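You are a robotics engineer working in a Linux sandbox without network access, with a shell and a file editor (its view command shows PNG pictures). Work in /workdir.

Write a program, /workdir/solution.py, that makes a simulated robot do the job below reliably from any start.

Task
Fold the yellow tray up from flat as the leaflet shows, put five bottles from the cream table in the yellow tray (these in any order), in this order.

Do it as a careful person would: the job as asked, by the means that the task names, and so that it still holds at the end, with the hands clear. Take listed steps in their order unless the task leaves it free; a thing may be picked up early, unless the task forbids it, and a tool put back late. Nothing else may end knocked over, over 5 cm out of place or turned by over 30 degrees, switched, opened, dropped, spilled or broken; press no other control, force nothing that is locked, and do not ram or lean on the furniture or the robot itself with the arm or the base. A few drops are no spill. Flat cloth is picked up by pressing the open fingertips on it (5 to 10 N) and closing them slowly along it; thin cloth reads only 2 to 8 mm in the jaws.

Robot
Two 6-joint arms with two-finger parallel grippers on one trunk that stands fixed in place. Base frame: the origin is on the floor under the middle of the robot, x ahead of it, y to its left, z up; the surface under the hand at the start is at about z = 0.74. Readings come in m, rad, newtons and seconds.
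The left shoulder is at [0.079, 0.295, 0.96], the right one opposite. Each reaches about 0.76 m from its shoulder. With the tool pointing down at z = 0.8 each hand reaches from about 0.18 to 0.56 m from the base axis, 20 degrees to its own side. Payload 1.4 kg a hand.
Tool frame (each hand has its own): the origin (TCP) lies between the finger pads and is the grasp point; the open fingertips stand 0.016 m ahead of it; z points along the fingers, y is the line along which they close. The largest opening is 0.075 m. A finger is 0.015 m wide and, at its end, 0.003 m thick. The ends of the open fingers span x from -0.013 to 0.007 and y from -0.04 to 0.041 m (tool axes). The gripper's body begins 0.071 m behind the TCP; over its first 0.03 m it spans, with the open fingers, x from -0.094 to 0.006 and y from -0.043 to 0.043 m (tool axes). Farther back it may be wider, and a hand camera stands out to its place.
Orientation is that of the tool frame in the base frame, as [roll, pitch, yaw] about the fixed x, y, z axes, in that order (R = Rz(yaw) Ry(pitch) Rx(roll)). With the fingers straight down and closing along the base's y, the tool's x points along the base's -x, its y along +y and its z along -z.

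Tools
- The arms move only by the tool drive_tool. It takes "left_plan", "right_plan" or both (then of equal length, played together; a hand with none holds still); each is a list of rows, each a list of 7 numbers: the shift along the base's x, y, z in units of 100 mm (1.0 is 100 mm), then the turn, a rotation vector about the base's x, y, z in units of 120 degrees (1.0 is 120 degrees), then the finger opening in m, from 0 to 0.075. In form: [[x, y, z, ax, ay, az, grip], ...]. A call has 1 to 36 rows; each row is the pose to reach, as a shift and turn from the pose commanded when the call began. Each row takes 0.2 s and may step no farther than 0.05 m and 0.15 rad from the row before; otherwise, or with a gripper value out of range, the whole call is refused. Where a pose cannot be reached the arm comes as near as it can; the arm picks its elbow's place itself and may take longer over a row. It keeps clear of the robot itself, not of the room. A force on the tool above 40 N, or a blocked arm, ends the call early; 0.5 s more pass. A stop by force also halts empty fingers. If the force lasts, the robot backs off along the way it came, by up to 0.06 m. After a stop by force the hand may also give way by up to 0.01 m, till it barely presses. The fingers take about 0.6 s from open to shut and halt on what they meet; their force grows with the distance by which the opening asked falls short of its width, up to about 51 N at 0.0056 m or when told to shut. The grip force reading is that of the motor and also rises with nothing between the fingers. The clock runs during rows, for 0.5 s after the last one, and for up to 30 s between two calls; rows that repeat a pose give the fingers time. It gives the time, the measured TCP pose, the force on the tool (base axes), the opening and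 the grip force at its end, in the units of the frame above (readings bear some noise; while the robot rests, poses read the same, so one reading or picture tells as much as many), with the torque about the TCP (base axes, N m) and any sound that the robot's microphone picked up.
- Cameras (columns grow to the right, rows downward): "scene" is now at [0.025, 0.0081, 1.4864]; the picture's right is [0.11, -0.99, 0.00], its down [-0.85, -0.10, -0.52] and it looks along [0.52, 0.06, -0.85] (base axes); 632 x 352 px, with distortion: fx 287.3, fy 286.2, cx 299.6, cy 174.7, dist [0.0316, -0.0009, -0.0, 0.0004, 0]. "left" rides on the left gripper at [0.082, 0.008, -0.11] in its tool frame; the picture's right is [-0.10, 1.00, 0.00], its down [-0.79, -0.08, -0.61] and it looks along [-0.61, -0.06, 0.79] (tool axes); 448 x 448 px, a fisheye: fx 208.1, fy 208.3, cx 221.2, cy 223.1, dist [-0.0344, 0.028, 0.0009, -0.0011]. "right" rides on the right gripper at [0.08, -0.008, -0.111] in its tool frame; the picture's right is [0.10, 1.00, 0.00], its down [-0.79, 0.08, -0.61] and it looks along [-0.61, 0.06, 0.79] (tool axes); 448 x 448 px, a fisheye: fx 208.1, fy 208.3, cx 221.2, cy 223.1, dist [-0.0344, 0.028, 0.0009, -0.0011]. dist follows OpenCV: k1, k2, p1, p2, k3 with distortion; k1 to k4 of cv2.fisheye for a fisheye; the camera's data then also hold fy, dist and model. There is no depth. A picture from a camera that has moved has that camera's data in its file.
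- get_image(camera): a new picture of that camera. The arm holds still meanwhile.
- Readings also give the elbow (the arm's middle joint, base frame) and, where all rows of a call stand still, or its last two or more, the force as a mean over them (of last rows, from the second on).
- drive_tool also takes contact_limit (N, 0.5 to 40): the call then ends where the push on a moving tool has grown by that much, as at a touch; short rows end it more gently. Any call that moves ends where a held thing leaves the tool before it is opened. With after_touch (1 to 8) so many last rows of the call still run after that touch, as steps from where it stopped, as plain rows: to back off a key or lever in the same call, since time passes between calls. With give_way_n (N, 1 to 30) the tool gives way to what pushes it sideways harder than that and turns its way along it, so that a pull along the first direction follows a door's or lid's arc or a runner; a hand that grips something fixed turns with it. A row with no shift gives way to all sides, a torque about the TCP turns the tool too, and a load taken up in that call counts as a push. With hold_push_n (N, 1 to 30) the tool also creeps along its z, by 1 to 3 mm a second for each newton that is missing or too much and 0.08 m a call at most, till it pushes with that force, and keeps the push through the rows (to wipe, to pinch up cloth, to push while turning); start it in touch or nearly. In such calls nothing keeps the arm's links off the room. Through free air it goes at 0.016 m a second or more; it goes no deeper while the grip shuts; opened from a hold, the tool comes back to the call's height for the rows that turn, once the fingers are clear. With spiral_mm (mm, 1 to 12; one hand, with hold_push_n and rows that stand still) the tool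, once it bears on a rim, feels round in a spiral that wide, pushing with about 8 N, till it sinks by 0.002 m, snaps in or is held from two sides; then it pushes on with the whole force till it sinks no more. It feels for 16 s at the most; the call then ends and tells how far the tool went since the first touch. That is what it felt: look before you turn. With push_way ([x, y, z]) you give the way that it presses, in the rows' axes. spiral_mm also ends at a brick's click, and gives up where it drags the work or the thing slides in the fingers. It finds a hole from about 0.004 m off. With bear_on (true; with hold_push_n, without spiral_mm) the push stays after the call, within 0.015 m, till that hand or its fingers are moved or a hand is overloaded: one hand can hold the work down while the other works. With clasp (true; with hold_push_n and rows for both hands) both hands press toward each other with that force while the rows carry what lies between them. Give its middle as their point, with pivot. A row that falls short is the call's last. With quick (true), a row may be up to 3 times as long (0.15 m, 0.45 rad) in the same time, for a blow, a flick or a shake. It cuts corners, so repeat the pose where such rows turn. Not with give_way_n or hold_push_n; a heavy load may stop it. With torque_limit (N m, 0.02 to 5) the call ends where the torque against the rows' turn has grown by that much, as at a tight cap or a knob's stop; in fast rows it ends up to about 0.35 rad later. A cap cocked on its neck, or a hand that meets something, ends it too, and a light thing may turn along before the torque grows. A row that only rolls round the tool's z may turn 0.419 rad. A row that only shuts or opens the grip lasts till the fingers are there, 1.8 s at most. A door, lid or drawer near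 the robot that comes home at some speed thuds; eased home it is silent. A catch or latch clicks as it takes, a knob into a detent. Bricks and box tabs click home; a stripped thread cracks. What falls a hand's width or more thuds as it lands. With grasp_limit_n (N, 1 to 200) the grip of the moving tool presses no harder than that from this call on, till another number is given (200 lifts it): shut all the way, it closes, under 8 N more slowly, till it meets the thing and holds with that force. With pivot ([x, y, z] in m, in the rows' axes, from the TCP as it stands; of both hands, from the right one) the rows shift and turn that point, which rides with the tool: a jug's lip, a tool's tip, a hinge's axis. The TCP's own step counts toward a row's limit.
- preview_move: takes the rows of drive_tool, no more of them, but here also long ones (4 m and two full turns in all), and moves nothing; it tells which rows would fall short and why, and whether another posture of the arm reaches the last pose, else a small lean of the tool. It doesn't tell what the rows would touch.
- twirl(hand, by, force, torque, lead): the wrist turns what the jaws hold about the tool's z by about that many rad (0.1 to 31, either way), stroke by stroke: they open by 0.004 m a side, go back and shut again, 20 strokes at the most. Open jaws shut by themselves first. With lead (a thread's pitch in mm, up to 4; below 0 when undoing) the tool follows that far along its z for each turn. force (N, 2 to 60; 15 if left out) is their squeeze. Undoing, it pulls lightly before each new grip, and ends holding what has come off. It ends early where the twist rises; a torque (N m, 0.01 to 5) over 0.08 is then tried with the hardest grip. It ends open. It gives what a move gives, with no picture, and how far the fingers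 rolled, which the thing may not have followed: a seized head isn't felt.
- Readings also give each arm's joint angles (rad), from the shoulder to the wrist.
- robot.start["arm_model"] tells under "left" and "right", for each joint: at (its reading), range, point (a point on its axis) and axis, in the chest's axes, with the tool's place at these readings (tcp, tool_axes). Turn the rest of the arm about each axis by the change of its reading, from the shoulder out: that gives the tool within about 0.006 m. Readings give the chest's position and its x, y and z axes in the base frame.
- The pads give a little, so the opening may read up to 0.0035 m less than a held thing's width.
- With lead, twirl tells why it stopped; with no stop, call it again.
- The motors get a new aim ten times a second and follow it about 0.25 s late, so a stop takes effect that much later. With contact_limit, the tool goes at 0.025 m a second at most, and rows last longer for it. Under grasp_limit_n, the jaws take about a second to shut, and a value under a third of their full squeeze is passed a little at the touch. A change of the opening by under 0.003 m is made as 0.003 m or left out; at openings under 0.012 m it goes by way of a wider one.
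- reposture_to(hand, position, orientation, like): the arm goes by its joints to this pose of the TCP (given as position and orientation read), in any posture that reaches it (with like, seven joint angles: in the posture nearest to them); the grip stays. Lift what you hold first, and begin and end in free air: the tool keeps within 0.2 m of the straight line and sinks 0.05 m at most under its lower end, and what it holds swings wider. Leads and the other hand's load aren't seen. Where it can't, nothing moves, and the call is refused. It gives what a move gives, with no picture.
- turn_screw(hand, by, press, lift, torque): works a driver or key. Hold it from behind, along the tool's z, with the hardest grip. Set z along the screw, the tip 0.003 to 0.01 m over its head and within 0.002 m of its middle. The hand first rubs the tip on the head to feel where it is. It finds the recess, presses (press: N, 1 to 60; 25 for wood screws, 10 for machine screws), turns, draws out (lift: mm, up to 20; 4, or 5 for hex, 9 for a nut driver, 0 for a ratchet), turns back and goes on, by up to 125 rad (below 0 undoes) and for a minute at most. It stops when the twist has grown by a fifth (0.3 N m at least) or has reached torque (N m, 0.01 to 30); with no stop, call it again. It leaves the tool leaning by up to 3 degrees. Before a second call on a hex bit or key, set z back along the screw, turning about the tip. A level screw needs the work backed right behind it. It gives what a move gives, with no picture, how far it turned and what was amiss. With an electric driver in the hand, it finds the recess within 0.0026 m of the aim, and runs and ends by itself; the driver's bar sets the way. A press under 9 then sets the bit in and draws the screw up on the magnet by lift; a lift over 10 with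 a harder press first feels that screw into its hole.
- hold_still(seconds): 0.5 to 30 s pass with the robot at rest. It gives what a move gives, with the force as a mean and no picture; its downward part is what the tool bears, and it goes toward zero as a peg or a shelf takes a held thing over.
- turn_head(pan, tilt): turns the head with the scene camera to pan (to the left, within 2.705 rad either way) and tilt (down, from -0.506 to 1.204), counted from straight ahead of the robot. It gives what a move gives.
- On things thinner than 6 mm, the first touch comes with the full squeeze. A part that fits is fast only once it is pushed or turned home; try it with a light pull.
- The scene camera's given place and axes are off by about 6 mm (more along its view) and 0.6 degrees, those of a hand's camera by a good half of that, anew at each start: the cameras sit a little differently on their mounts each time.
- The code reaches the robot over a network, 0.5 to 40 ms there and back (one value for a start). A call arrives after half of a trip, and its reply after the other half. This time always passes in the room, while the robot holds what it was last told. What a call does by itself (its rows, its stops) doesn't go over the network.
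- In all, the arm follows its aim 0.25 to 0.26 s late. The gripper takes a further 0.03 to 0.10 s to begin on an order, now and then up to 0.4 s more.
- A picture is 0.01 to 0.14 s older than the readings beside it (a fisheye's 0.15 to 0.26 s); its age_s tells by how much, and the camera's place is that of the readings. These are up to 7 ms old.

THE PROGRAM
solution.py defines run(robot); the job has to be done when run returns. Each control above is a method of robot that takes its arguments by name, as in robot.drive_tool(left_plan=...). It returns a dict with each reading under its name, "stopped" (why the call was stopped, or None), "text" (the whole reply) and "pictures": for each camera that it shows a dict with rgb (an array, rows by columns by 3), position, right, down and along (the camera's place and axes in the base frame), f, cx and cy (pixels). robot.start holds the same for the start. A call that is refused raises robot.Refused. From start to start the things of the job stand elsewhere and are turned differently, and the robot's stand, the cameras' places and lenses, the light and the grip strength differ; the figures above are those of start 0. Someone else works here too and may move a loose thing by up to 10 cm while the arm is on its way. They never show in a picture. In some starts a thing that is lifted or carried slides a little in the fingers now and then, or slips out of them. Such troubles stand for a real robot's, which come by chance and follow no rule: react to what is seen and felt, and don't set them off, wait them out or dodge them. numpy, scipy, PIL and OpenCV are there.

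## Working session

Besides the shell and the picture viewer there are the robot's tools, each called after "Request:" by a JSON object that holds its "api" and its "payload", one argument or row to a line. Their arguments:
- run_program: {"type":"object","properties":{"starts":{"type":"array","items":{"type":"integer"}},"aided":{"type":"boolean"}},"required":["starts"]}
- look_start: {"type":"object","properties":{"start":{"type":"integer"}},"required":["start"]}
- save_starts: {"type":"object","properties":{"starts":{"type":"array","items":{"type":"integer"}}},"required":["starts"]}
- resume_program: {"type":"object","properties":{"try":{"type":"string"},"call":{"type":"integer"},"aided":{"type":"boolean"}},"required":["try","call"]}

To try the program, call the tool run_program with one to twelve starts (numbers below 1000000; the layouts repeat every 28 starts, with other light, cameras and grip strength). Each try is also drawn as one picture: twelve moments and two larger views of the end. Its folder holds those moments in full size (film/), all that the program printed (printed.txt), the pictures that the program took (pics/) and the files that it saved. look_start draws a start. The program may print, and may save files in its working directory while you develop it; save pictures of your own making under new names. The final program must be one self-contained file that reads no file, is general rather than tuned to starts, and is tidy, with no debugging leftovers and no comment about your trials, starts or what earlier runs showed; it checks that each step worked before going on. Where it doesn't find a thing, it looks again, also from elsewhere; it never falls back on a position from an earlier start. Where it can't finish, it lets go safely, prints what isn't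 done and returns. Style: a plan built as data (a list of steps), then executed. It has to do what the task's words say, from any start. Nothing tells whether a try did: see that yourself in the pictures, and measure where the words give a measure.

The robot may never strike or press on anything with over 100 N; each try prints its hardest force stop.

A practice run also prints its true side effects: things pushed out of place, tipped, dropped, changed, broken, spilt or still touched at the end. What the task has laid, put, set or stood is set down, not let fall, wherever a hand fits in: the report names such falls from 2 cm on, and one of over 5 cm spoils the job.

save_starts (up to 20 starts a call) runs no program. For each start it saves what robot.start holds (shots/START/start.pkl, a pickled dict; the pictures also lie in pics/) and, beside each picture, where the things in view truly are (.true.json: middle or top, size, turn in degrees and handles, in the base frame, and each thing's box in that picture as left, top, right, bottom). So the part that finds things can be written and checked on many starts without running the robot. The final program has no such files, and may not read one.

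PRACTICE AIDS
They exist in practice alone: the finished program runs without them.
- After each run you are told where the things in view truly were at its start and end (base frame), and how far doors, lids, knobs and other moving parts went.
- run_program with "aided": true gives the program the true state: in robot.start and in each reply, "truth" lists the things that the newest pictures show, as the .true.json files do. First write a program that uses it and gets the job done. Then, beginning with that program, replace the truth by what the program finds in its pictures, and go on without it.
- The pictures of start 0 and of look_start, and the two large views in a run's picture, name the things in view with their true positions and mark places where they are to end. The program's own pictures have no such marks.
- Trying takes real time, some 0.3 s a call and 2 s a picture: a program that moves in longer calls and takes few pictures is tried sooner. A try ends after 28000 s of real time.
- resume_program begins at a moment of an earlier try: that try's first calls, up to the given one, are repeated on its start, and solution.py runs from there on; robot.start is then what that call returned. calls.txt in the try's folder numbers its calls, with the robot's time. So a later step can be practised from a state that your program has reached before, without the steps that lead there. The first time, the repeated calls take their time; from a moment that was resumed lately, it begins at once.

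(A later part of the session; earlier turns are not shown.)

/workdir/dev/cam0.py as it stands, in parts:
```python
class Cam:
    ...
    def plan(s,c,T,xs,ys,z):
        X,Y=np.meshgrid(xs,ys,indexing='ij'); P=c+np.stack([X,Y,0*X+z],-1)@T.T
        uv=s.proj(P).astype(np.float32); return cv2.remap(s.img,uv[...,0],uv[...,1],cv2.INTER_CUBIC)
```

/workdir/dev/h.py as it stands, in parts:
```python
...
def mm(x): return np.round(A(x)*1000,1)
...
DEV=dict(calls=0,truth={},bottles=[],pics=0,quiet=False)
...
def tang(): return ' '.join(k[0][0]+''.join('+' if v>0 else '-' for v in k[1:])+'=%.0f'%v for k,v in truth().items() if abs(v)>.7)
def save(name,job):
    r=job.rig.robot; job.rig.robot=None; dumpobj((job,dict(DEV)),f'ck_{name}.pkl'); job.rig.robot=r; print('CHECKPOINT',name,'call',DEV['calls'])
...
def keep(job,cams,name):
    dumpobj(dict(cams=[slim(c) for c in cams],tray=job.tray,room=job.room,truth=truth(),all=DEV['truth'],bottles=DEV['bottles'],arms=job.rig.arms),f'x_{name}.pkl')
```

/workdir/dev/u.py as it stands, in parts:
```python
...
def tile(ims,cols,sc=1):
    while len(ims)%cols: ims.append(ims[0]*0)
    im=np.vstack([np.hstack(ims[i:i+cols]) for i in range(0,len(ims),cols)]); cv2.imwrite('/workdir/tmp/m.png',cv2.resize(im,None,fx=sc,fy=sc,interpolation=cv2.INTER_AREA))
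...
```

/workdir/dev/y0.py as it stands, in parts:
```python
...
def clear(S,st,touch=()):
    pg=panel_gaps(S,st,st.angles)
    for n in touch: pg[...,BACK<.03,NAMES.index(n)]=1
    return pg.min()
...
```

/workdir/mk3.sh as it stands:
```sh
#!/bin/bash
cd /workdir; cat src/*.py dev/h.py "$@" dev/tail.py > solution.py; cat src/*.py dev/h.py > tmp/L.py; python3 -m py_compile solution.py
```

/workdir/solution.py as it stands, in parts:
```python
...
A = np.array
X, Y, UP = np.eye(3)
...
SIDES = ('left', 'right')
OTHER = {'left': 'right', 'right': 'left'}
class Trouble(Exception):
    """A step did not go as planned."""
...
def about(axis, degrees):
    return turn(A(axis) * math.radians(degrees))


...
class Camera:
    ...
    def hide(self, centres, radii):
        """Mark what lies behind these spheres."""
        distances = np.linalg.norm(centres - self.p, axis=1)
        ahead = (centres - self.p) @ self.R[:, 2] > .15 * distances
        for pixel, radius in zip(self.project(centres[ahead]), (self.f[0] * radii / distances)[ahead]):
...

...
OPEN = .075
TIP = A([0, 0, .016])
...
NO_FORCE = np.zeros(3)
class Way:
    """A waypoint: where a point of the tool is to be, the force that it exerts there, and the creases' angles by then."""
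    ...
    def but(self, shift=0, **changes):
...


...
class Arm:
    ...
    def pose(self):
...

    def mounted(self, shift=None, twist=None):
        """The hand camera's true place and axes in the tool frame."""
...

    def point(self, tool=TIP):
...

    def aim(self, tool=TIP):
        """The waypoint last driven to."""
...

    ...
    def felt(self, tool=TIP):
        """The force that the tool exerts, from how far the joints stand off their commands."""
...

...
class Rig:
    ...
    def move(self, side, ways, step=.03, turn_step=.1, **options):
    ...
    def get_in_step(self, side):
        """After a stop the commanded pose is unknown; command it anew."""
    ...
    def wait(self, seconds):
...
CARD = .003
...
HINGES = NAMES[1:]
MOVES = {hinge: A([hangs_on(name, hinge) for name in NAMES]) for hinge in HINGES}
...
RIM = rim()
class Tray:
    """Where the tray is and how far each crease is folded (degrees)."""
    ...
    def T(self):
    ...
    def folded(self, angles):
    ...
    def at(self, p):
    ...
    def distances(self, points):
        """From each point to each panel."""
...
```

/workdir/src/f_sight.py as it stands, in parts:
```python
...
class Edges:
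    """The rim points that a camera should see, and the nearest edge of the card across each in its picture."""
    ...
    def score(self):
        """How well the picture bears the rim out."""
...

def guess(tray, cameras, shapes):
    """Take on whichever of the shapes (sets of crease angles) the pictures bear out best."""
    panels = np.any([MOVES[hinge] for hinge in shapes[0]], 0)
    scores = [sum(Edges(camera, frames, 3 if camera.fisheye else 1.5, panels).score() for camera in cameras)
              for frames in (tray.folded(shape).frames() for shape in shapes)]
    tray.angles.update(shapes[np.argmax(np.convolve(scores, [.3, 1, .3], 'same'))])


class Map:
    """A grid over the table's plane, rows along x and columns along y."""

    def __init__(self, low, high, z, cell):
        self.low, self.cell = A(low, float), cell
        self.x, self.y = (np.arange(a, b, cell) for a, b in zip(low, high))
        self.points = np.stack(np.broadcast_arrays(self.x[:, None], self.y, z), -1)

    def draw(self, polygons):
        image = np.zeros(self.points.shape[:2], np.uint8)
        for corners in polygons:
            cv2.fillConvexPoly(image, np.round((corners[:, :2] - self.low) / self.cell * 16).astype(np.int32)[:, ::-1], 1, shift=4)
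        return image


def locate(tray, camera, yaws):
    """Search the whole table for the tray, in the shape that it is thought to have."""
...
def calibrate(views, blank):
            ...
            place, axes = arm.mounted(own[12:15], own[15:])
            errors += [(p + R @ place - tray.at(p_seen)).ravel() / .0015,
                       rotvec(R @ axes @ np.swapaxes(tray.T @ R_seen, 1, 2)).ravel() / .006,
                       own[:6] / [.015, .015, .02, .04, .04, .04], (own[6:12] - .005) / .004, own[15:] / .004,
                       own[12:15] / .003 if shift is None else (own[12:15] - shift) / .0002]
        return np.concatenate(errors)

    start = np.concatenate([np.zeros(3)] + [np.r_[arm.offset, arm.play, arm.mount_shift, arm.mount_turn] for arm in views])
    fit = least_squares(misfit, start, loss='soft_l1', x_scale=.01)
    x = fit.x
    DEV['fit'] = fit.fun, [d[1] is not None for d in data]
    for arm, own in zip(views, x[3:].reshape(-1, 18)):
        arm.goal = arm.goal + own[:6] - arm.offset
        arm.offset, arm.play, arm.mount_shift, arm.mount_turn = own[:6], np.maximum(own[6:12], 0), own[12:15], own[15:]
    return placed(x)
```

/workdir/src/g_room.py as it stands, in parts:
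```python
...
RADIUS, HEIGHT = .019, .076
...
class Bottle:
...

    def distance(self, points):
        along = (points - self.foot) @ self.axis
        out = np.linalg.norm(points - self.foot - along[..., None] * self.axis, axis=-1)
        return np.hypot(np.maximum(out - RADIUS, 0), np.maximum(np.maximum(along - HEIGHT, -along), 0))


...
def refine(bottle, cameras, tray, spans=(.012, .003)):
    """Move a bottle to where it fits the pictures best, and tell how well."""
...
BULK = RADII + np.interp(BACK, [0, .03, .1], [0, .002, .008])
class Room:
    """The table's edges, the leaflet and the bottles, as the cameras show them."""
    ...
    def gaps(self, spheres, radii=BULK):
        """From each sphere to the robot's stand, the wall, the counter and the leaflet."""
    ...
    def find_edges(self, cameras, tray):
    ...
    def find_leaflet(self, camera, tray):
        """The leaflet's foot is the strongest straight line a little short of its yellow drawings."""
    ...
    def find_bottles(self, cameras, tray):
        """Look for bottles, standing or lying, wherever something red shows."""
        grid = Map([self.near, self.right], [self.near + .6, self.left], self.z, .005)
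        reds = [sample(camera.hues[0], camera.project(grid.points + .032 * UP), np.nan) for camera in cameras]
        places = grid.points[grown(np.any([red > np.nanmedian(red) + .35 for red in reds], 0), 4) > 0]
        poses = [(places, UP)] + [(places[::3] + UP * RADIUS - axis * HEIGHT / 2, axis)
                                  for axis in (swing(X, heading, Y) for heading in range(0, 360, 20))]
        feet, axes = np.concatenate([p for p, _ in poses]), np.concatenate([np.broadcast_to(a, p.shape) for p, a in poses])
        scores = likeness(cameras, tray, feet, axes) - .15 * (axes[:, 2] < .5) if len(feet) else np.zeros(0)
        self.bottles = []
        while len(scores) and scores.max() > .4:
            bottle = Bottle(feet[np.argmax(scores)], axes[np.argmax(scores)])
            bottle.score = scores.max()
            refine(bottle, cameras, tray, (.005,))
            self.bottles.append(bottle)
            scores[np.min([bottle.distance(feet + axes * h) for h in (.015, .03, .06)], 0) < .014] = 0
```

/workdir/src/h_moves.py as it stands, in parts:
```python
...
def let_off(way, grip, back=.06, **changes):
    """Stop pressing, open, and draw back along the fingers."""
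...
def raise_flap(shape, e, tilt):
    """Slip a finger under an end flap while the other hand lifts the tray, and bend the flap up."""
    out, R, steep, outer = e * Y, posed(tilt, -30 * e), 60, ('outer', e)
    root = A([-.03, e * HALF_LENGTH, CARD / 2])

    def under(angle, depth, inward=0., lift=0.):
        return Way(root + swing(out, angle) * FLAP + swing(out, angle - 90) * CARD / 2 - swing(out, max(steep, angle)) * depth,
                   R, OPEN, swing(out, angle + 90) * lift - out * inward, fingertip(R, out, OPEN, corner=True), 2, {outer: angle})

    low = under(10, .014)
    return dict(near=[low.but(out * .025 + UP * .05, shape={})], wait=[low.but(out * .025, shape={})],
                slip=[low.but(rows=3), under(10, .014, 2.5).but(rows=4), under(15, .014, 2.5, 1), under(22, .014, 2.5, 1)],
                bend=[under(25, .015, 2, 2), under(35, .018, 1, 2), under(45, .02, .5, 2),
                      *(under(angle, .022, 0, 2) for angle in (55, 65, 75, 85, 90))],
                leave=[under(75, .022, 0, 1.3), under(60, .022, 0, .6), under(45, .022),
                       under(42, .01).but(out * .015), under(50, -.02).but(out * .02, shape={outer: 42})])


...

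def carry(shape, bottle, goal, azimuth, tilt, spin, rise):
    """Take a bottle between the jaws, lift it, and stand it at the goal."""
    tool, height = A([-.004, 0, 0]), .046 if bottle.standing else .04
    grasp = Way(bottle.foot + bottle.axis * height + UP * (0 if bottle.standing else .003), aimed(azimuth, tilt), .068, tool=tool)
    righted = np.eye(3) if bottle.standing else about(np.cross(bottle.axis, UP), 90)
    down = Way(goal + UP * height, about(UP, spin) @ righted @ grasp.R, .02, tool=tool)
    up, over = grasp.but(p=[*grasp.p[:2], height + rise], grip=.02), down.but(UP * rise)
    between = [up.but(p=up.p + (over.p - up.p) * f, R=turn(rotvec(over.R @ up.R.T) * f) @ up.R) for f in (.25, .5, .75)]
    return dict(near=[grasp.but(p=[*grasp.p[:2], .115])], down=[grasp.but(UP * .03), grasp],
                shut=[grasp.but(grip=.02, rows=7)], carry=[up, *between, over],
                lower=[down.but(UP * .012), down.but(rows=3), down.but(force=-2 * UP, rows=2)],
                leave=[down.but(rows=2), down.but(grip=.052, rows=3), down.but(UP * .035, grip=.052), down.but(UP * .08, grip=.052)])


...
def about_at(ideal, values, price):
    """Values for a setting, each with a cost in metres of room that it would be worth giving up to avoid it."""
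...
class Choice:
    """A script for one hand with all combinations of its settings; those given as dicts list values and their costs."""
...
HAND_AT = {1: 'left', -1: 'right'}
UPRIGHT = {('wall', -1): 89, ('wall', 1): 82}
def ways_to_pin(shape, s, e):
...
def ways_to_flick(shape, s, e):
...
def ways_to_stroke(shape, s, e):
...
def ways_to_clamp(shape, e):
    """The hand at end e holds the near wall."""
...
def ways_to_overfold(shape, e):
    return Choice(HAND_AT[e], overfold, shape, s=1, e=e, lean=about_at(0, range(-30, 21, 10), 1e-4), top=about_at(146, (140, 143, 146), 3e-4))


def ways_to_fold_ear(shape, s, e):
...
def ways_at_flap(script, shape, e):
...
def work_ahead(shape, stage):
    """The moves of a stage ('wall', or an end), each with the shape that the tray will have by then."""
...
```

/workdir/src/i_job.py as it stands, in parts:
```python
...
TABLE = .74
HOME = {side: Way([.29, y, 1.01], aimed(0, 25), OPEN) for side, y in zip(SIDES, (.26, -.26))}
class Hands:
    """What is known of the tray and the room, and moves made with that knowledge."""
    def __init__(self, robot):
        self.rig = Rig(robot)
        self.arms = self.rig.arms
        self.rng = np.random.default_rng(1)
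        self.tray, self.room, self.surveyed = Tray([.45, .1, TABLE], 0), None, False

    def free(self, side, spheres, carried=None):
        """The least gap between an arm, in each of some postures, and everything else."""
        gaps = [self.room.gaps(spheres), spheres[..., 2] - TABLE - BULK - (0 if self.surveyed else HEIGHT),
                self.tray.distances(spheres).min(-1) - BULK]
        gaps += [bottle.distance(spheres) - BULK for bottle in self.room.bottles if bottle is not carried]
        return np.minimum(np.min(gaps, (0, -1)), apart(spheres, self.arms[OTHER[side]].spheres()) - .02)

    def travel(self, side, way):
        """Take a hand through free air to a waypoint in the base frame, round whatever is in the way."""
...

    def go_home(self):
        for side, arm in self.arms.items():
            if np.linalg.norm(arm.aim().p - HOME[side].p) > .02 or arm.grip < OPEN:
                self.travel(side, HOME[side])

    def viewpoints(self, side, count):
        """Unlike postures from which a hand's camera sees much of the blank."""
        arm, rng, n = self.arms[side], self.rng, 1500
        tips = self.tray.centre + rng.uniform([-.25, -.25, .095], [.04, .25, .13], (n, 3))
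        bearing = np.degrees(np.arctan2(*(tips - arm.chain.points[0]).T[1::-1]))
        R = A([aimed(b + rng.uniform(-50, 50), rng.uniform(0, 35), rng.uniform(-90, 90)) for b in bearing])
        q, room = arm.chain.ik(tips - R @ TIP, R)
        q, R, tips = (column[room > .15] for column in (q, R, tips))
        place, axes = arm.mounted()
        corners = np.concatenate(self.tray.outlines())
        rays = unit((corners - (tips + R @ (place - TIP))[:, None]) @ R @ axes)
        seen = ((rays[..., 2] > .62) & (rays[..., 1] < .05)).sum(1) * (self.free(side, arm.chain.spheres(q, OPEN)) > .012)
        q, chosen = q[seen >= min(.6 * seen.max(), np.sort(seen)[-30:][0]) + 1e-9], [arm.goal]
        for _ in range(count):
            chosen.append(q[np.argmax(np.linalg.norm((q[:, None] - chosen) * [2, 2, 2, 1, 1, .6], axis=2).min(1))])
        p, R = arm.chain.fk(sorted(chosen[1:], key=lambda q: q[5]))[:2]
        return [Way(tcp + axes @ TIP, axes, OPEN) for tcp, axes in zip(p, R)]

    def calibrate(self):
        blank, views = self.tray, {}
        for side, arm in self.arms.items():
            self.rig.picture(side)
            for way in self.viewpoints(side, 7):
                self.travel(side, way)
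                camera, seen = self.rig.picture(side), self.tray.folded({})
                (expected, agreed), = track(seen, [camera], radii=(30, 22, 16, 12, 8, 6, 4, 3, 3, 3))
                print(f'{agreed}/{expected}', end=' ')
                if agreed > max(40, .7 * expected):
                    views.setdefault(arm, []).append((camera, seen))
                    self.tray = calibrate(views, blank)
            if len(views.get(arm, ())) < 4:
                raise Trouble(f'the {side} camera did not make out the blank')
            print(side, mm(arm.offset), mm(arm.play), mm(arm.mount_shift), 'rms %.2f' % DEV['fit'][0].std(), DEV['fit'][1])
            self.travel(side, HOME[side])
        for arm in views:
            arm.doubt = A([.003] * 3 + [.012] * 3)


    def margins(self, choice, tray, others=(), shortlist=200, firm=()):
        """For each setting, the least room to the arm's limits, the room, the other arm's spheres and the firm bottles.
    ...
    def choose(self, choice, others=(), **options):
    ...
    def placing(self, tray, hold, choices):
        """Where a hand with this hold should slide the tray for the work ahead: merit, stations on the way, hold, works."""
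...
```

```bash
cd /workdir && python3 - <<'E'
p='src/h_moves.py'; s=open(p).read()
s=s.replace("(140, 143, 146), 3e-4","(140, 143, 146), 7e-4")
s=s.replace("low = under(10, .014)","low = under(11.5, .014)").replace("under(10, .014, 2.5)","under(11.5, .014, 2.5)")
s=s.replace("azimuth, tilt, spin, rise):","azimuth, tilt, heading):").replace("about(UP, spin) @ righted","about(UP, heading - azimuth) @ righted")
s=s.replace('''    """Take a bottle between the jaws, lift it, and stand it at the goal."""
    tool, height = A([-.004, 0, 0]), .046 if bottle.standing else .04
''','''    """Take a bottle between the jaws, lift it, and stand it at the goal (its foot's place, and the lift needed to get there)."""
    tool, height, foot, rise = A([-.004, 0, 0]), .046 if bottle.standing else .04, A(goal[:3]), goal[3]
''').replace("down = Way(goal + UP * height","down = Way(foot + UP * height")
open(p,'w').write(s)

p='src/f_sight.py'; s=open(p).read()
a=s.index("def guess"); b=s.index("class Map")
s=s[:a]+'''def guess(tray, cameras, hinge):
    """Try a crease at all angles and keep the one that the pictures bear out best; in doubt, the one expected."""
    angles = np.arange(-4, 113, 4.)
    scores = [sum(Edges(camera, frames, 4 if camera.fisheye else 1.5, MOVES[hinge]).score() for camera in cameras)
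              for frames in (tray.folded({hinge: angle}).frames() for angle in angles)]
    scores = np.convolve(np.pad(scores, 1, 'edge'), [.3, 1, .3], 'valid') - .1 * abs(angles - tray.angles[hinge])
    tray.angles[hinge] = angles[np.argmax(scores)]


'''+s[b:]
s=s.replace("    DEV['fit'] = fit.fun, [d[1] is not None for d in data]\n","").replace("    fit = least_squares(misfit, start, loss='soft_l1', x_scale=.01)\n    x = fit.x\n","    x = least_squares(misfit, start, loss='soft_l1', x_scale=.01).x\n")
open(p,'w').write(s)

p='src/g_room.py'; s=open(p).read()
s=s.replace('''    def distance(self, points):''','''    def seen_from(self, tray):
        return Bottle(tray.local(self.foot), self.axis @ tray.T)

    def distance(self, points):''').replace("            bottle.score = scores.max()\n","")
open(p,'w').write(s)

p='src/i_job.py'; s=open(p).read()
s=s.replace("                print(f'{agreed}/{expected}', end=' ')\n","")
a=s.index("            print(side, mm"); b=s.index("            self.travel(side, HOME[side])\n        for arm in views")
s=s[:a]+s[b:]
s=s.replace('''        self.tray, self.room, self.surveyed = Tray([.45, .1, TABLE], 0), None, False
''','''        self.tray, self.room, self.surveyed = Tray([.45, .1, TABLE], 0), None, False
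        self.unsure = set()         # creases that were bent since they were last seen
        self.loaded = []            # the bottles in the tray, in its frame
''').replace('''    def free(self, side, spheres, carried=None):''','''    def bottles(self):
        return self.room.bottles + [Bottle(self.tray.at(bottle.foot)) for bottle in self.loaded]

    def free(self, side, spheres):''').replace("for bottle in self.room.bottles if bottle is not carried]","for bottle in self.bottles()]")
s=s.replace('''    def viewpoints(self''','''    def go(self, side, ways, step=.012, **options):
        """Follow waypoints given in the tray frame."""
        self.unsure.update(*(way.shape for way in ways))
        self.rig.move(side, [way.but(-self.arms[side].error) for way in self.tray.place(ways)], step, **options)
        for way in ways:
            self.tray.angles.update(way.shape)

    def push(self, side, ways, limit):
        """Follow waypoints one by one against a load, each time adding the force that was felt at the last."""
        load = NO_FORCE
        for way in ways:
            self.go(side, [way.but(force=load)], .006)
            load = self.arms[side].felt(way.tool) @ self.tray.T
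            if np.linalg.norm(load) > limit:
                raise Trouble(f'the {side} hand met too much resistance')

    def where(self, side, tool=TIP):
        return self.tray.local(self.arms[side].point(tool) + self.arms[side].error)

    def picture(self, name):
        """A picture for seeing the tray in, with the bottles masked."""
        camera = self.rig.picture(name)
        for bottle in self.bottles():
            camera.hide(bottle.foot + np.outer([.015, .035, .058], bottle.axis), np.full(3, .023))
        return camera

    def fit(self, cameras, hinges=()):
        """Fit the tray and some of its creases to the pictures, and tell whether they agree."""
        tray, hinges = self.tray.folded({}), [hinge for hinge in HINGES if hinge in hinges]
        if hinges:
            track(tray, cameras)
        for hinge in hinges:
            guess(tray, cameras, hinge)
        expected, agreed = track(tray, cameras, hinges).sum(0)
        if agreed < max(20, expected / 2):
            return False
        self.tray = tray
        self.unsure -= set(hinges)
        return True

    def look(self, side, hinges=(), tool=TIP):
        """Learn from a hand's camera where the hand truly is beside the tray, and how some creases stand."""
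        arm, camera = self.arms[side], self.picture(side)
        if not self.fit([camera], hinges):
            raise Trouble(f'the {side} camera does not show the tray as expected')
        place, axes = arm.mounted()
        arm.error = camera.p + camera.R @ axes.T @ (tool - place) - arm.point(tool)

    def land(self, side, way):
        """Bring a fingertip down onto the table by sight."""
        arm, height = self.arms[side], 1
        self.go(side, [way.but(UP * .008)], .02)
        for _ in range(6):
            self.look(side, tool=way.tool)
            miss, last, height = way.p - self.where(side, way.tool), height, arm.point(way.tool)[2]
            if miss[2] > -.0003 or (miss[2] > -.002 and last - height < .0007):
                return
            astray = np.hypot(*miss[:2]) > .003 and miss[2] < -.004
            miss[2] = miss[2] + .004 if astray else max(miss[2] - .001, -.005)
            self.rig.move(side, [arm.aim(way.tool).but(self.tray.T @ miss, rows=2)], .004)

    def viewpoints(self''')
s=s.replace("camera.hide(bottle","camera.cover(bottle") if False else s
open(p,'w').write(s)
E
cat > src/j_steps.py <<'E'


# ---------------------------------------------------------------- the steps of the job

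CREASED, STANDING = 37, 70          # a wall's angle from which it can be clamped, and can take its ears
SPOTS = [(.027, .064), (.027, -.064), (0, 0), (-.027, .064), (-.027, -.064)]


def swept(works=(), trays=()):
    """The low spheres (x, y, z, radius) of some works and of the tray at some places, where no bottle may stand."""
    spheres = [np.c_[work.spheres.reshape(-1, 3), np.tile(BULK, len(work.spheres))] for work in works]
    for R, t in (tray.frames() for tray in trays):
        spheres.append(np.c_[(R[RIM[2]] @ RIM[0][..., None])[..., 0] + t[RIM[2]], np.full(len(RIM[0]), .008)][::3])
    spheres = np.concatenate(spheres)
    return spheres[spheres[:, 2] - spheres[:, 3] < TABLE + HEIGHT + .012]


def clearance(bottle, zone):
    return (bottle.distance(zone[:, :3]) - zone[:, 3]).min(initial=1)


class Job(Hands):
    """The work on the tray and the bottles. Each step looks at what it has done, and raises Trouble if that fell short."""

    def __init__(self, robot):
        super().__init__(robot)
        self.hold, self.stage = None, None      # the work by which a hand holds the near wall, and for what stage
        self.zone = np.zeros((0, 4))            # what the folding is expected to sweep
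        self.latched = set()

    # ---- taking stock

    def survey(self):
        """Find the blank, learn the arms' errors from views of it, and map the table."""
        self.find_blank()
        self.go_home()
        self.find_blank()
        self.calibrate()
        cameras = [self.rig.picture(name) for name in ('scene', *SIDES)]
        if not self.fit(cameras):
            raise Trouble('the blank has moved')
        self.rig.scene = cameras[0].p, cameras[0].R
        self.room.find_edges(cameras, self.tray)
        self.room.find_bottles(cameras, self.tray)
        self.room.find_leaflet(cameras[0], self.tray)
        self.surveyed = True

    def find_blank(self):
        camera = self.rig.picture('scene')
        locate(self.tray, camera, range(-88, 90, 4))
        self.fit([camera])
        self.room = Room(self.tray)

    def inspect(self):
        """With both hands out of the way, find the tray, its shape and the bottles anew."""
        self.let_go()
        cameras = [self.rig.picture(name) for name in ('scene', *SIDES)]
        places = [(camera.p, camera.R) for camera in cameras]
        if not self.fit(cameras, self.unsure):
            for camera, place in zip(cameras, places):
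                camera.p, camera.R = place
            locate(self.tray, cameras[0], self.tray.yaw + np.arange(-60, 61, 4))
            if not self.fit(cameras, self.unsure):
                raise Trouble('the tray was not made out')
        self.room.find_bottles(cameras, self.tray)

    def let_go(self):
        """Open both hands, draw them back along their fingers and take them home."""
        for side in sorted(SIDES, key=lambda side: bool(self.hold) and side == self.hold.side):
            arm = self.arms[side]
            if not arm.in_step:
                self.rig.get_in_step(side)
            if self.free(side, arm.spheres()[None])[0] < .01 and arm.point()[2] < TABLE + .075:
                here = Way(arm.point(), arm.pose()[1], arm.grip)
                self.rig.move(side, let_off(here, min(max(arm.width + .02, .03), OPEN)), .015, grasp_limit_n=200)
        self.hold = self.stage = None
        self.go_home()

    # ---- preparing a move

    def begin(self, choice):
        """Choose how to do a move, go to its start and look from there."""
        work = self.choose(choice, [self.arms[OTHER[choice.side]].spheres()])
        if work.margin < -.004:
            raise Trouble(f'the {work.side} hand has no room to {work.script.__name__.replace("_", " ")}')
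        if any(clearance(bottle, swept([work])) < 0 for bottle in self.room.bottles):
            self.zone = np.r_[self.zone, swept([work])]
            raise Trouble('a bottle is in the way')
        self.approach(work)
        return work

    def approach(self, work):
        self.travel(work.side, self.tray.place(work.phases(self.tray)['near'])[0])
        self.look(work.side)

    def play(self, work, *phases, step=.012, **options):
        ways = work.phases(self.tray)
        self.go(work.side, sum((ways[phase] for phase in phases), []), step, **options)

    def steady(self, stage):
        """Have the hand that does not work in this stage hold the near wall, with the tray where the other can work."""
        if self.stage == stage:
            return
        e = 1 if stage == -1 else -1
        if self.hold and self.hold.side != HAND_AT[e]:
            self.inspect()
        shape = self.tray.angles
        ahead = work_ahead(shape, stage)
        hold = Choice(self.hold.side, clamp, shape, **self.hold.setting) if self.hold else ways_to_clamp(shape, e)
        if not self.hold and self.choose(hold).margin < .003:
            self.slide(ways_to_clamp(shape, -e), [hold, *ahead])
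            self.inspect()
        self.slide(hold, ahead)
        self.stage = stage

    def slide(self, hold, ahead):
        """Take hold of the near wall, unless it is held already, and slide the tray to where the work ahead can be done."""
        _, stations, grip, works = self.placing(self.tray, hold, ahead)
        if grip is None or grip.margin < -.004:
            raise Trouble('no place was found to work on the tray')
        self.make_room(swept([grip, *works], stations))
        if not self.hold:
            self.take_hold(grip)
        if stations[-1].yaw != stations[0].yaw or (stations[-1].centre != stations[0].centre).any():
            arm, here = self.arms[grip.side], stations[0]
            held = arm.aim().but(p=here.local(arm.aim().p), R=here.T.T @ arm.aim().R, force=NO_FORCE)
            ways = [station.place([held.but(UP * .003)])[0] for station in stations]
            self.rig.move(grip.side, [ways[0].but(rows=2), *ways[1:], ways[-1].but(-UP * .003, rows=2),
                                      ways[-1].but(-UP * .003, force=-10 * UP, rows=3)], .012, .06)
            self.tray = stations[-1].folded(self.tray.angles)
            self.go_home([OTHER[grip.side]])
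            if not self.fit([self.picture('scene'), self.picture(OTHER[grip.side])]):
                raise Trouble('the tray did not follow the hand')

    def take_hold(self, work):
        self.approach(work)
        self.play(work, 'near', 'straddle')
        self.play(work, 'pinch', grasp_limit_n=200)
        if not .001 < self.arms[work.side].width < .005:
            raise Trouble('the near wall is not between the fingers')
        self.hold = work

    # ---- folding

    def crease_near_wall(self):
        """Pin the blank where it lies with one hand and crease the near wall with the other."""
        shape, plans = self.tray.angles, []
        if shape['wall', -1] >= CREASED:
            return
        for e in (1, -1):
            works = [self.choose(ways_to_flick(shape, -1, e)),
                     self.choose(ways_to_stroke({**shape, ('ear', -1, e): max(shape['ear', -1, e], 20)}, -1, e))]
            works.append(self.choose(ways_to_pin({**shape, ('wall', -1): 80}, -1, e), np.r_[works[0].spheres[::4], works[1].spheres[::2]]))
            plans.append((min(work.merit for work in works) + .003 * (shape['ear', -1, e] > 14), e, works))
        _, e, works = max(plans, key=lambda plan: plan[0])
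        self.forecast(swept(works, [self.tray]))
        self.make_room(self.zone)
        self.approach(works[2])
        self.play(works[2], 'near', 'press')
        self.crease(-1, e)
        self.inspect()

    def crease_far_wall(self):
        if self.tray.angles['wall', 1] < CREASED:
            self.steady('wall')
            self.crease(1, 1)

    def crease(self, s, e):
        """Raise an ear off the table and swing its wall up by it, until the wall stays up far enough to be clamped."""
        wall, ear = ('wall', s), ('ear', s, e)
        for _ in range(7):
            shape = self.tray.angles
            if shape[wall] >= CREASED:
                return
            if shape[ear] < 14 and shape[wall] < 14:
                work = self.begin(ways_to_flick(shape, s, e))
                self.land(work.side, work.phases(self.tray)['land'][0])
                self.play(work, 'lift', step=.02)
            else:
                work = self.begin(ways_to_stroke(shape, s, e))
                phases = work.phases(self.tray)
                self.go(work.side, phases['near'] + phases['scoop'] + phases['pinch'], .008, grasp_limit_n=200)
                if not .001 < self.arms[work.side].width < .006:
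                    raise Trouble('the ear is not between the fingers')
                self.go(work.side, phases['swing'])
                self.rig.wait(30)
                self.go(work.side, phases['leave'])
            self.look(work.side, [wall, ear])
        raise Trouble('the wall does not stay up')

    def stand_far_wall(self):
        if self.tray.angles['wall', 1] >= STANDING:
            return
        self.crease_far_wall()
        self.steady('wall')
        work = self.begin(ways_to_overfold(self.tray.angles, 1))
        self.play(work, 'near', 'straddle')
        self.play(work, 'pinch')
        if not .001 < self.arms[work.side].width < .009:
            raise Trouble('the far wall is not between the fingers')
        phases = work.phases(self.tray, depth=np.clip(self.where(work.side)[2], .009, .03))
        self.go(work.side, phases['swing'])
        self.rig.wait(30)
        self.go(work.side, phases['leave'])
        self.look(work.side, [('wall', 1), ('ear', 1, 1)])
        if self.tray.angles['wall', 1] < STANDING:
            raise Trouble('the far wall does not stand')

    def turn_ear_in(self, s, e):
        ear = 'ear', s, e
        if self.tray.angles[ear] > 78:
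            return
        self.steady(e)
        work = self.begin(ways_to_fold_ear(self.tray.angles, s, e))
        phases = work.phases(self.tray)
        self.go(work.side, phases['near'] + phases['sweep'])
        self.go(work.side, phases['pinch'] + phases['leave'])
        self.look(work.side, [ear])
        if self.tray.angles[ear] <= 78:
            raise Trouble('the ear sprang back')

    def lift_flap(self, e):
        if self.tray.angles['outer', e] > 25:
            return
        self.steady(e)
        work = self.begin(ways_at_flap(raise_flap, self.tray.angles, e))
        self.play(work, 'near', 'wait')
        held = self.arms[self.hold.side].aim()
        eased = held.but(force=NO_FORCE)
        self.rig.move(self.hold.side, [eased.but(rows=2), eased.but(UP * .028, rows=4)])
        self.play(work, 'slip')
        self.rig.move(self.hold.side, [eased.but(rows=4), held.but(rows=3)])
        self.play(work, 'bend', 'leave')
        self.look(work.side, [('outer', e)])
        if self.tray.angles['outer', e] <= 25:
            raise Trouble('the end flap stayed down')

    def close_end(self, e):
        """Roll the flap over the ears and click its tabs into the floor."""
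        self.steady(e)
        shape, clicks = self.tray.angles, self.rig.clicks
        if shape['top', e] + shape['inner', e] < 150:
            work = self.begin(ways_at_flap(roll_end, shape, e))
            phases = work.phases(self.tray)
            self.go(work.side, phases['near'] + phases['behind'])
            self.push(work.side, phases['push'], 16)
            work.script = latch
        else:
            work = self.begin(ways_at_flap(latch, shape, e))
            self.play(work, 'near', 'straddle')
        self.play(work, 'squeeze', grasp_limit_n=200)
        for _ in range(4):
            if self.rig.clicks > clicks:
                break
            self.play(work, 'ease')
            self.play(work, 'nip', grasp_limit_n=5)
            self.play(work, 'drag')
        self.play(work, 'leave', grasp_limit_n=200)
        self.play(work, 'above', 'press')
        if self.rig.clicks == clicks:
            raise Trouble('the tabs did not click home')
        self.latched.add(e)
        self.tray.angles.update({name: 90 for name in HINGES if name[0] == 'wall' or name[-1] == e})
        self.unsure.clear()

    # ---- bottles

    def forecast(self, zone):
        """Add to the zone what the later stages will sweep, so that bottles need to be set aside only once."""
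        tray, zones = self.tray.folded({('wall', -1): 45}), [self.zone, zone]
        for stage, e in (('wall', -1), (1, -1), (-1, 1)):
            hold, ahead = ways_to_clamp(tray.angles, e), work_ahead(tray.angles, stage)
            if self.margins(hold, tray).max() < .003:
                hold, ahead = ways_to_clamp(tray.angles, -e), [hold, *ahead]
            _, stations, grip, works = self.placing(tray, hold, ahead)
            zones.append(swept([grip, *works] if grip else [], stations))
            tray = stations[-1].folded(UPRIGHT if stage == 'wall' else {name: 90 for name in HINGES if name[0] != 'wall' and name[-1] == stage})
        self.zone = np.concatenate(zones)

    def make_room(self, zone):
        """Set aside the bottles that stand in a zone."""
        for _ in range(8):
            blocking = [bottle for bottle in self.room.bottles if clearance(bottle, zone) < .006]
            if not blocking:
                return
            if self.hold:
                self.zone = np.r_[self.zone, zone]
                raise Trouble('a bottle is in the way')
            self.move_bottle([self.plan_carry(bottle, self.parking(bottle, zone), range(-60, 61, 30)) for bottle in blocking])

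    def parking(self, bottle, zone):
        """A few good places for a bottle outside a zone, with their costs."""
        room = self.room
        feet = Map([room.near + .035, room.right + .04], [.66, room.left - .05], TABLE, .02).points.reshape(-1, 3)
        middles, others = feet + UP * HEIGHT / 2, [other for other in room.bottles if other is not bottle]
        around = np.min([room.gaps(middles, .06), self.tray.distances(middles).min(-1) - .055,
                         *(other.distance(middles) - .045 for other in others)], 0)
        feet = feet[(around > 0) & (np.min([np.linalg.norm(feet[:, :2] - arm.chain.points[0][:2], axis=1) for arm in self.arms.values()], 0) < .56)]
        now, later = (A([clearance(Bottle(foot), spheres) for foot in feet]) for spheres in (zone, self.zone))
        costs = (.5 * np.maximum(.018 - now, 0) + .08 * np.maximum(.025 - later, 0) + .01 * np.linalg.norm(feet - bottle.foot, axis=1)
                 + 1. * (now < .008))
        places = {}
        while len(places) < 5 and len(costs) and costs.min() < 1:
            foot = feet[np.argmin(costs)]
            places[tuple(self.tray.local(foot))] = costs.min()
            costs[np.linalg.norm(feet - foot, axis=1) < .05] = 1
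        return places

    def plan_carry(self, bottle, places, headings):
        """The best way to take a bottle to one of some places in the tray frame; None if there is none."""
        others, local, goals = [other for other in self.bottles() if np.linalg.norm(other.foot - bottle.foot) > .001], bottle.seen_from(self.tray), {}
        for place, cost in places.items():
            line = np.linspace(bottle.middle, self.tray.at(place) + UP * .03, 30)
            rise = (.095 if any(other.distance(line).min() < RADIUS + .006 for other in others)
                    else .068 if self.tray.distances(line).min() < .04 else .025)
            goals[(*place, rise)] = cost + .02 * rise
        works = []
        for side, arm in self.arms.items():
            away = self.tray.T.T @ (bottle.foot - arm.chain.points[0])
            if not goals or np.hypot(*away[:2]) > .68:
                continue
            bearing, axis = (math.degrees(math.atan2(v[1], v[0])) for v in (away, local.axis))
            azimuths = (about_at(bearing, bearing + np.arange(-90, 91, 18), 1e-5) if bottle.standing else {axis: 0, axis - math.copysign(180, axis): 0})
            tilts = about_at(10, (0, 15, 30, 42), 4e-5) if bottle.standing else dict.fromkeys((-42, -35, 38, 46), 0)
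            choice = Choice(side, carry, self.tray.angles, HINGES, bottle=local, goal=goals, azimuth=azimuths, tilt=tilts,
                            heading=about_at(0, headings, 1e-5))
            works.append(self.choose(choice, firm=others or [Bottle(np.zeros(3))]))
        return max(works, key=lambda work: work.merit, default=None), bottle

    def move_bottle(self, plans):
        """Carry out the best of some plans for bottles."""
        work, bottle = max(plans, key=lambda plan: plan[0].merit if plan[0] else -9)
        if work is None or work.margin < -.004:
            raise Trouble('no way was found to move a bottle')
        side, arm, goal = work.side, self.arms[work.side], A(work.setting['goal'][:3])
        self.go_home([OTHER[side]])
        arm.error = np.zeros(3)
        self.travel(side, self.tray.place(work.phases(self.tray)['near'])[0])
        if refine(bottle, [self.rig.picture(side)], self.tray, (.016, .004)) < .45:
            raise Trouble('the bottle is no longer there')
        work.setting = {**work.setting, 'bottle': bottle.seen_from(self.tray)}
        self.play(work, 'near', 'down')
        self.play(work, 'shut', grasp_limit_n=25)
        if not .032 < arm.width < .041:
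            raise Trouble('the bottle is not between the fingers')
        self.room.bottles.remove(bottle)
        self.play(work, 'carry', step=.02, carrying=True)
        inside = goal[2] > CARD / 2
        if inside:
            self.look(side)
        self.play(work, 'lower', step=.01, carrying=True)
        self.play(work, 'leave', grasp_limit_n=200)
        if inside:
            self.loaded.append(Bottle(goal))
        else:
            self.room.bottles.append(Bottle(self.tray.at(goal)))

    def load(self, count):
        """Have this many bottles stand in the tray."""
        if self.hold or not self.room.bottles:
            self.inspect()
        while len(self.loaded) < count:
            if not self.room.bottles:
                raise Trouble('no more bottles were found')
            spots = {(v, u, CARD): .0005 * k for k, (v, u) in enumerate(SPOTS)
                     if all(bottle.distance(A([v, u, .03])) > .01 for bottle in self.loaded)}
            self.move_bottle([self.plan_carry(bottle, spots, (-15, 0, 15)) for bottle in self.room.bottles[:2]])
E
cat > src/k_plan.py <<'E'


# ---------------------------------------------------------------- the plan

ENDS = {1: 'left', -1: 'right'}
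PLAN = [
    ('survey the table', Job.survey, ()),
    ('crease the near wall', Job.crease_near_wall, ()),
    ('crease the far wall', Job.crease_far_wall, ()),
    ('stand the far wall up', Job.stand_far_wall, ()),
    *(step for e, end in ENDS.items() for step in (
        (f'turn in the far {end} ear', Job.turn_ear_in, (1, e)),
        (f'turn in the near {end} ear', Job.turn_ear_in, (-1, e)),
        (f'lift the {end} flap', Job.lift_flap, (e,)),
        (f'roll the {end} end in and latch it', Job.close_end, (e,)))),
    *((f'put bottle {count} in the tray', Job.load, (count,)) for count in range(1, 6)),
    ('take the hands clear', Job.let_go, ()),
]
E
python3 - <<'E'
p='/workdir/src/i_job.py'; s=open(p).read()
s=s.replace('''    def go_home(self):
        for side, arm in self.arms.items():
            if np.linalg.norm(arm.aim().p - HOME[side].p) > .02 or arm.grip < OPEN:''','''    def go_home(self, sides=SIDES):
        for side in sides:
            arm = self.arms[side]
            if np.linalg.norm(arm.aim().p - HOME[side].p) > .02 or arm.grip < OPEN:''')
open(p,'w').write(s)
E
cat > dev/spy.py <<'E'

# ---- dev tracing
def est(j,keys=None): return ' '.join(k[0][0]+''.join('+' if v>0 else '-' for v in k[1:])+'=%.0f'%v for k,v in j.tray.angles.items() if (k in keys if keys else abs(v)>.7))
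def wrapm(cls,name,after):
    f=getattr(cls,name)
    def g(s,*a,**k):
        r=f(s,*a,**k); after(s,r,*a,**k); return r
    g.__name__=name; setattr(cls,name,g)
def sw(w): return '%s %s %s m%d'%(w.side,w.script.__name__,{k:(int(v) if abs(v)>=1 else round(float(v),3)) if np.isscalar(v) else np.round(v,3).tolist() for k,v in w.setting.items() if k not in('s','e','bottle')},w.margin*1000)
_track=track
def track(*a,**k):
    r=_track(*a,**k); DEV['agree']=r.tolist(); return r
_fit=Hands.fit
def fit(j,cams,hinges=()):
    hinges=list(hinges); c0=j.tray.centre; y0=j.tray.yaw; DEV['pics']+=1
    if DEV.get('keep') or hinges: keep(j,cams,'%03d'%DEV['calls'])
    r=_fit(j,cams,hinges)
    if not r and not(DEV.get('keep') or hinges): keep(j,cams,'%03d'%DEV['calls'])
    ag=A(DEV['agree']).sum(0)
    if hinges or not r or DEV.get('loud') or ag[1]<.7*ag[0]: print('  fit',DEV['calls'],'OK' if r else 'FAIL',DEV['agree'],'moved',mm(j.tray.centre-c0)[:2],'%.1f'%(j.tray.yaw-y0),est(j,hinges) if hinges else '','|',tang() if DEV['truth'] else '')
    return r
Hands.fit=fit
_app=Job.approach
def approach(j,w): print(' >',DEV['calls'],sw(w)); _app(j,w)
Job.approach=approach
_mb=Job.move_bottle
def move_bottle(j,plans):
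    w,b=max(plans,key=lambda p:p[0].merit if p[0] else -9); print(' >',DEV['calls'],w and sw(w),b.foot[:2].round(3),'' if b.standing else 'LYING'); _mb(j,plans)
Job.move_bottle=move_bottle
def _go(j,r,side,ways,*a,**k):
    if DEV.get('loud'):
        w=ways[-1]; arm=j.arms[side]; print('   go',DEV['calls'],'lag',mm(j.where(side,w.tool)-w.p),'f',np.round(arm.felt(w.tool)@j.tray.T,1),'w',arm.width,tang())
wrapm(Hands,'go',_go)
wrapm(Hands,'land',lambda j,r,side,way:print('  landed',mm(j.where(side,way.tool)-way.p)))
wrapm(Hands,'placing',lambda j,r,*a:print('  place (%.2f %.2f %.0f) -> (%.2f %.2f %.0f) merit %.0f'%(*r[1][0].centre[:2],r[1][0].yaw,*r[1][-1].centre[:2],r[1][-1].yaw,r[0]*1000)))
wrapm(Room,'find_bottles',lambda s,r,*a:print('  bottles',[b.foot[:2].round(2).tolist()+([] if b.standing else ['L']) for b in s.bottles]))
def steps(j,first=0,last=99):
    for i,(name,f,args) in enumerate(PLAN):
        if first<=i<=last:
            print('##',i,name,'t',DEV.get('time')); getattr(j,f.__name__)(*args); save(str(i),j)
E
cat > dev/z3.py <<'E'
def run(robot):
    j=Job(robot); DEV['loud']=False; steps(j,0,0); DEV['loud']=True; steps(j,1)
E
sed -i 's#dev/h.py "\$@"#dev/h.py dev/spy.py "$@"#' mk3.sh; ./mk3.sh dev/z3.py; python3 -m pyflakes solution.py 2>/dev/null | head
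```

```text
(no output)
```

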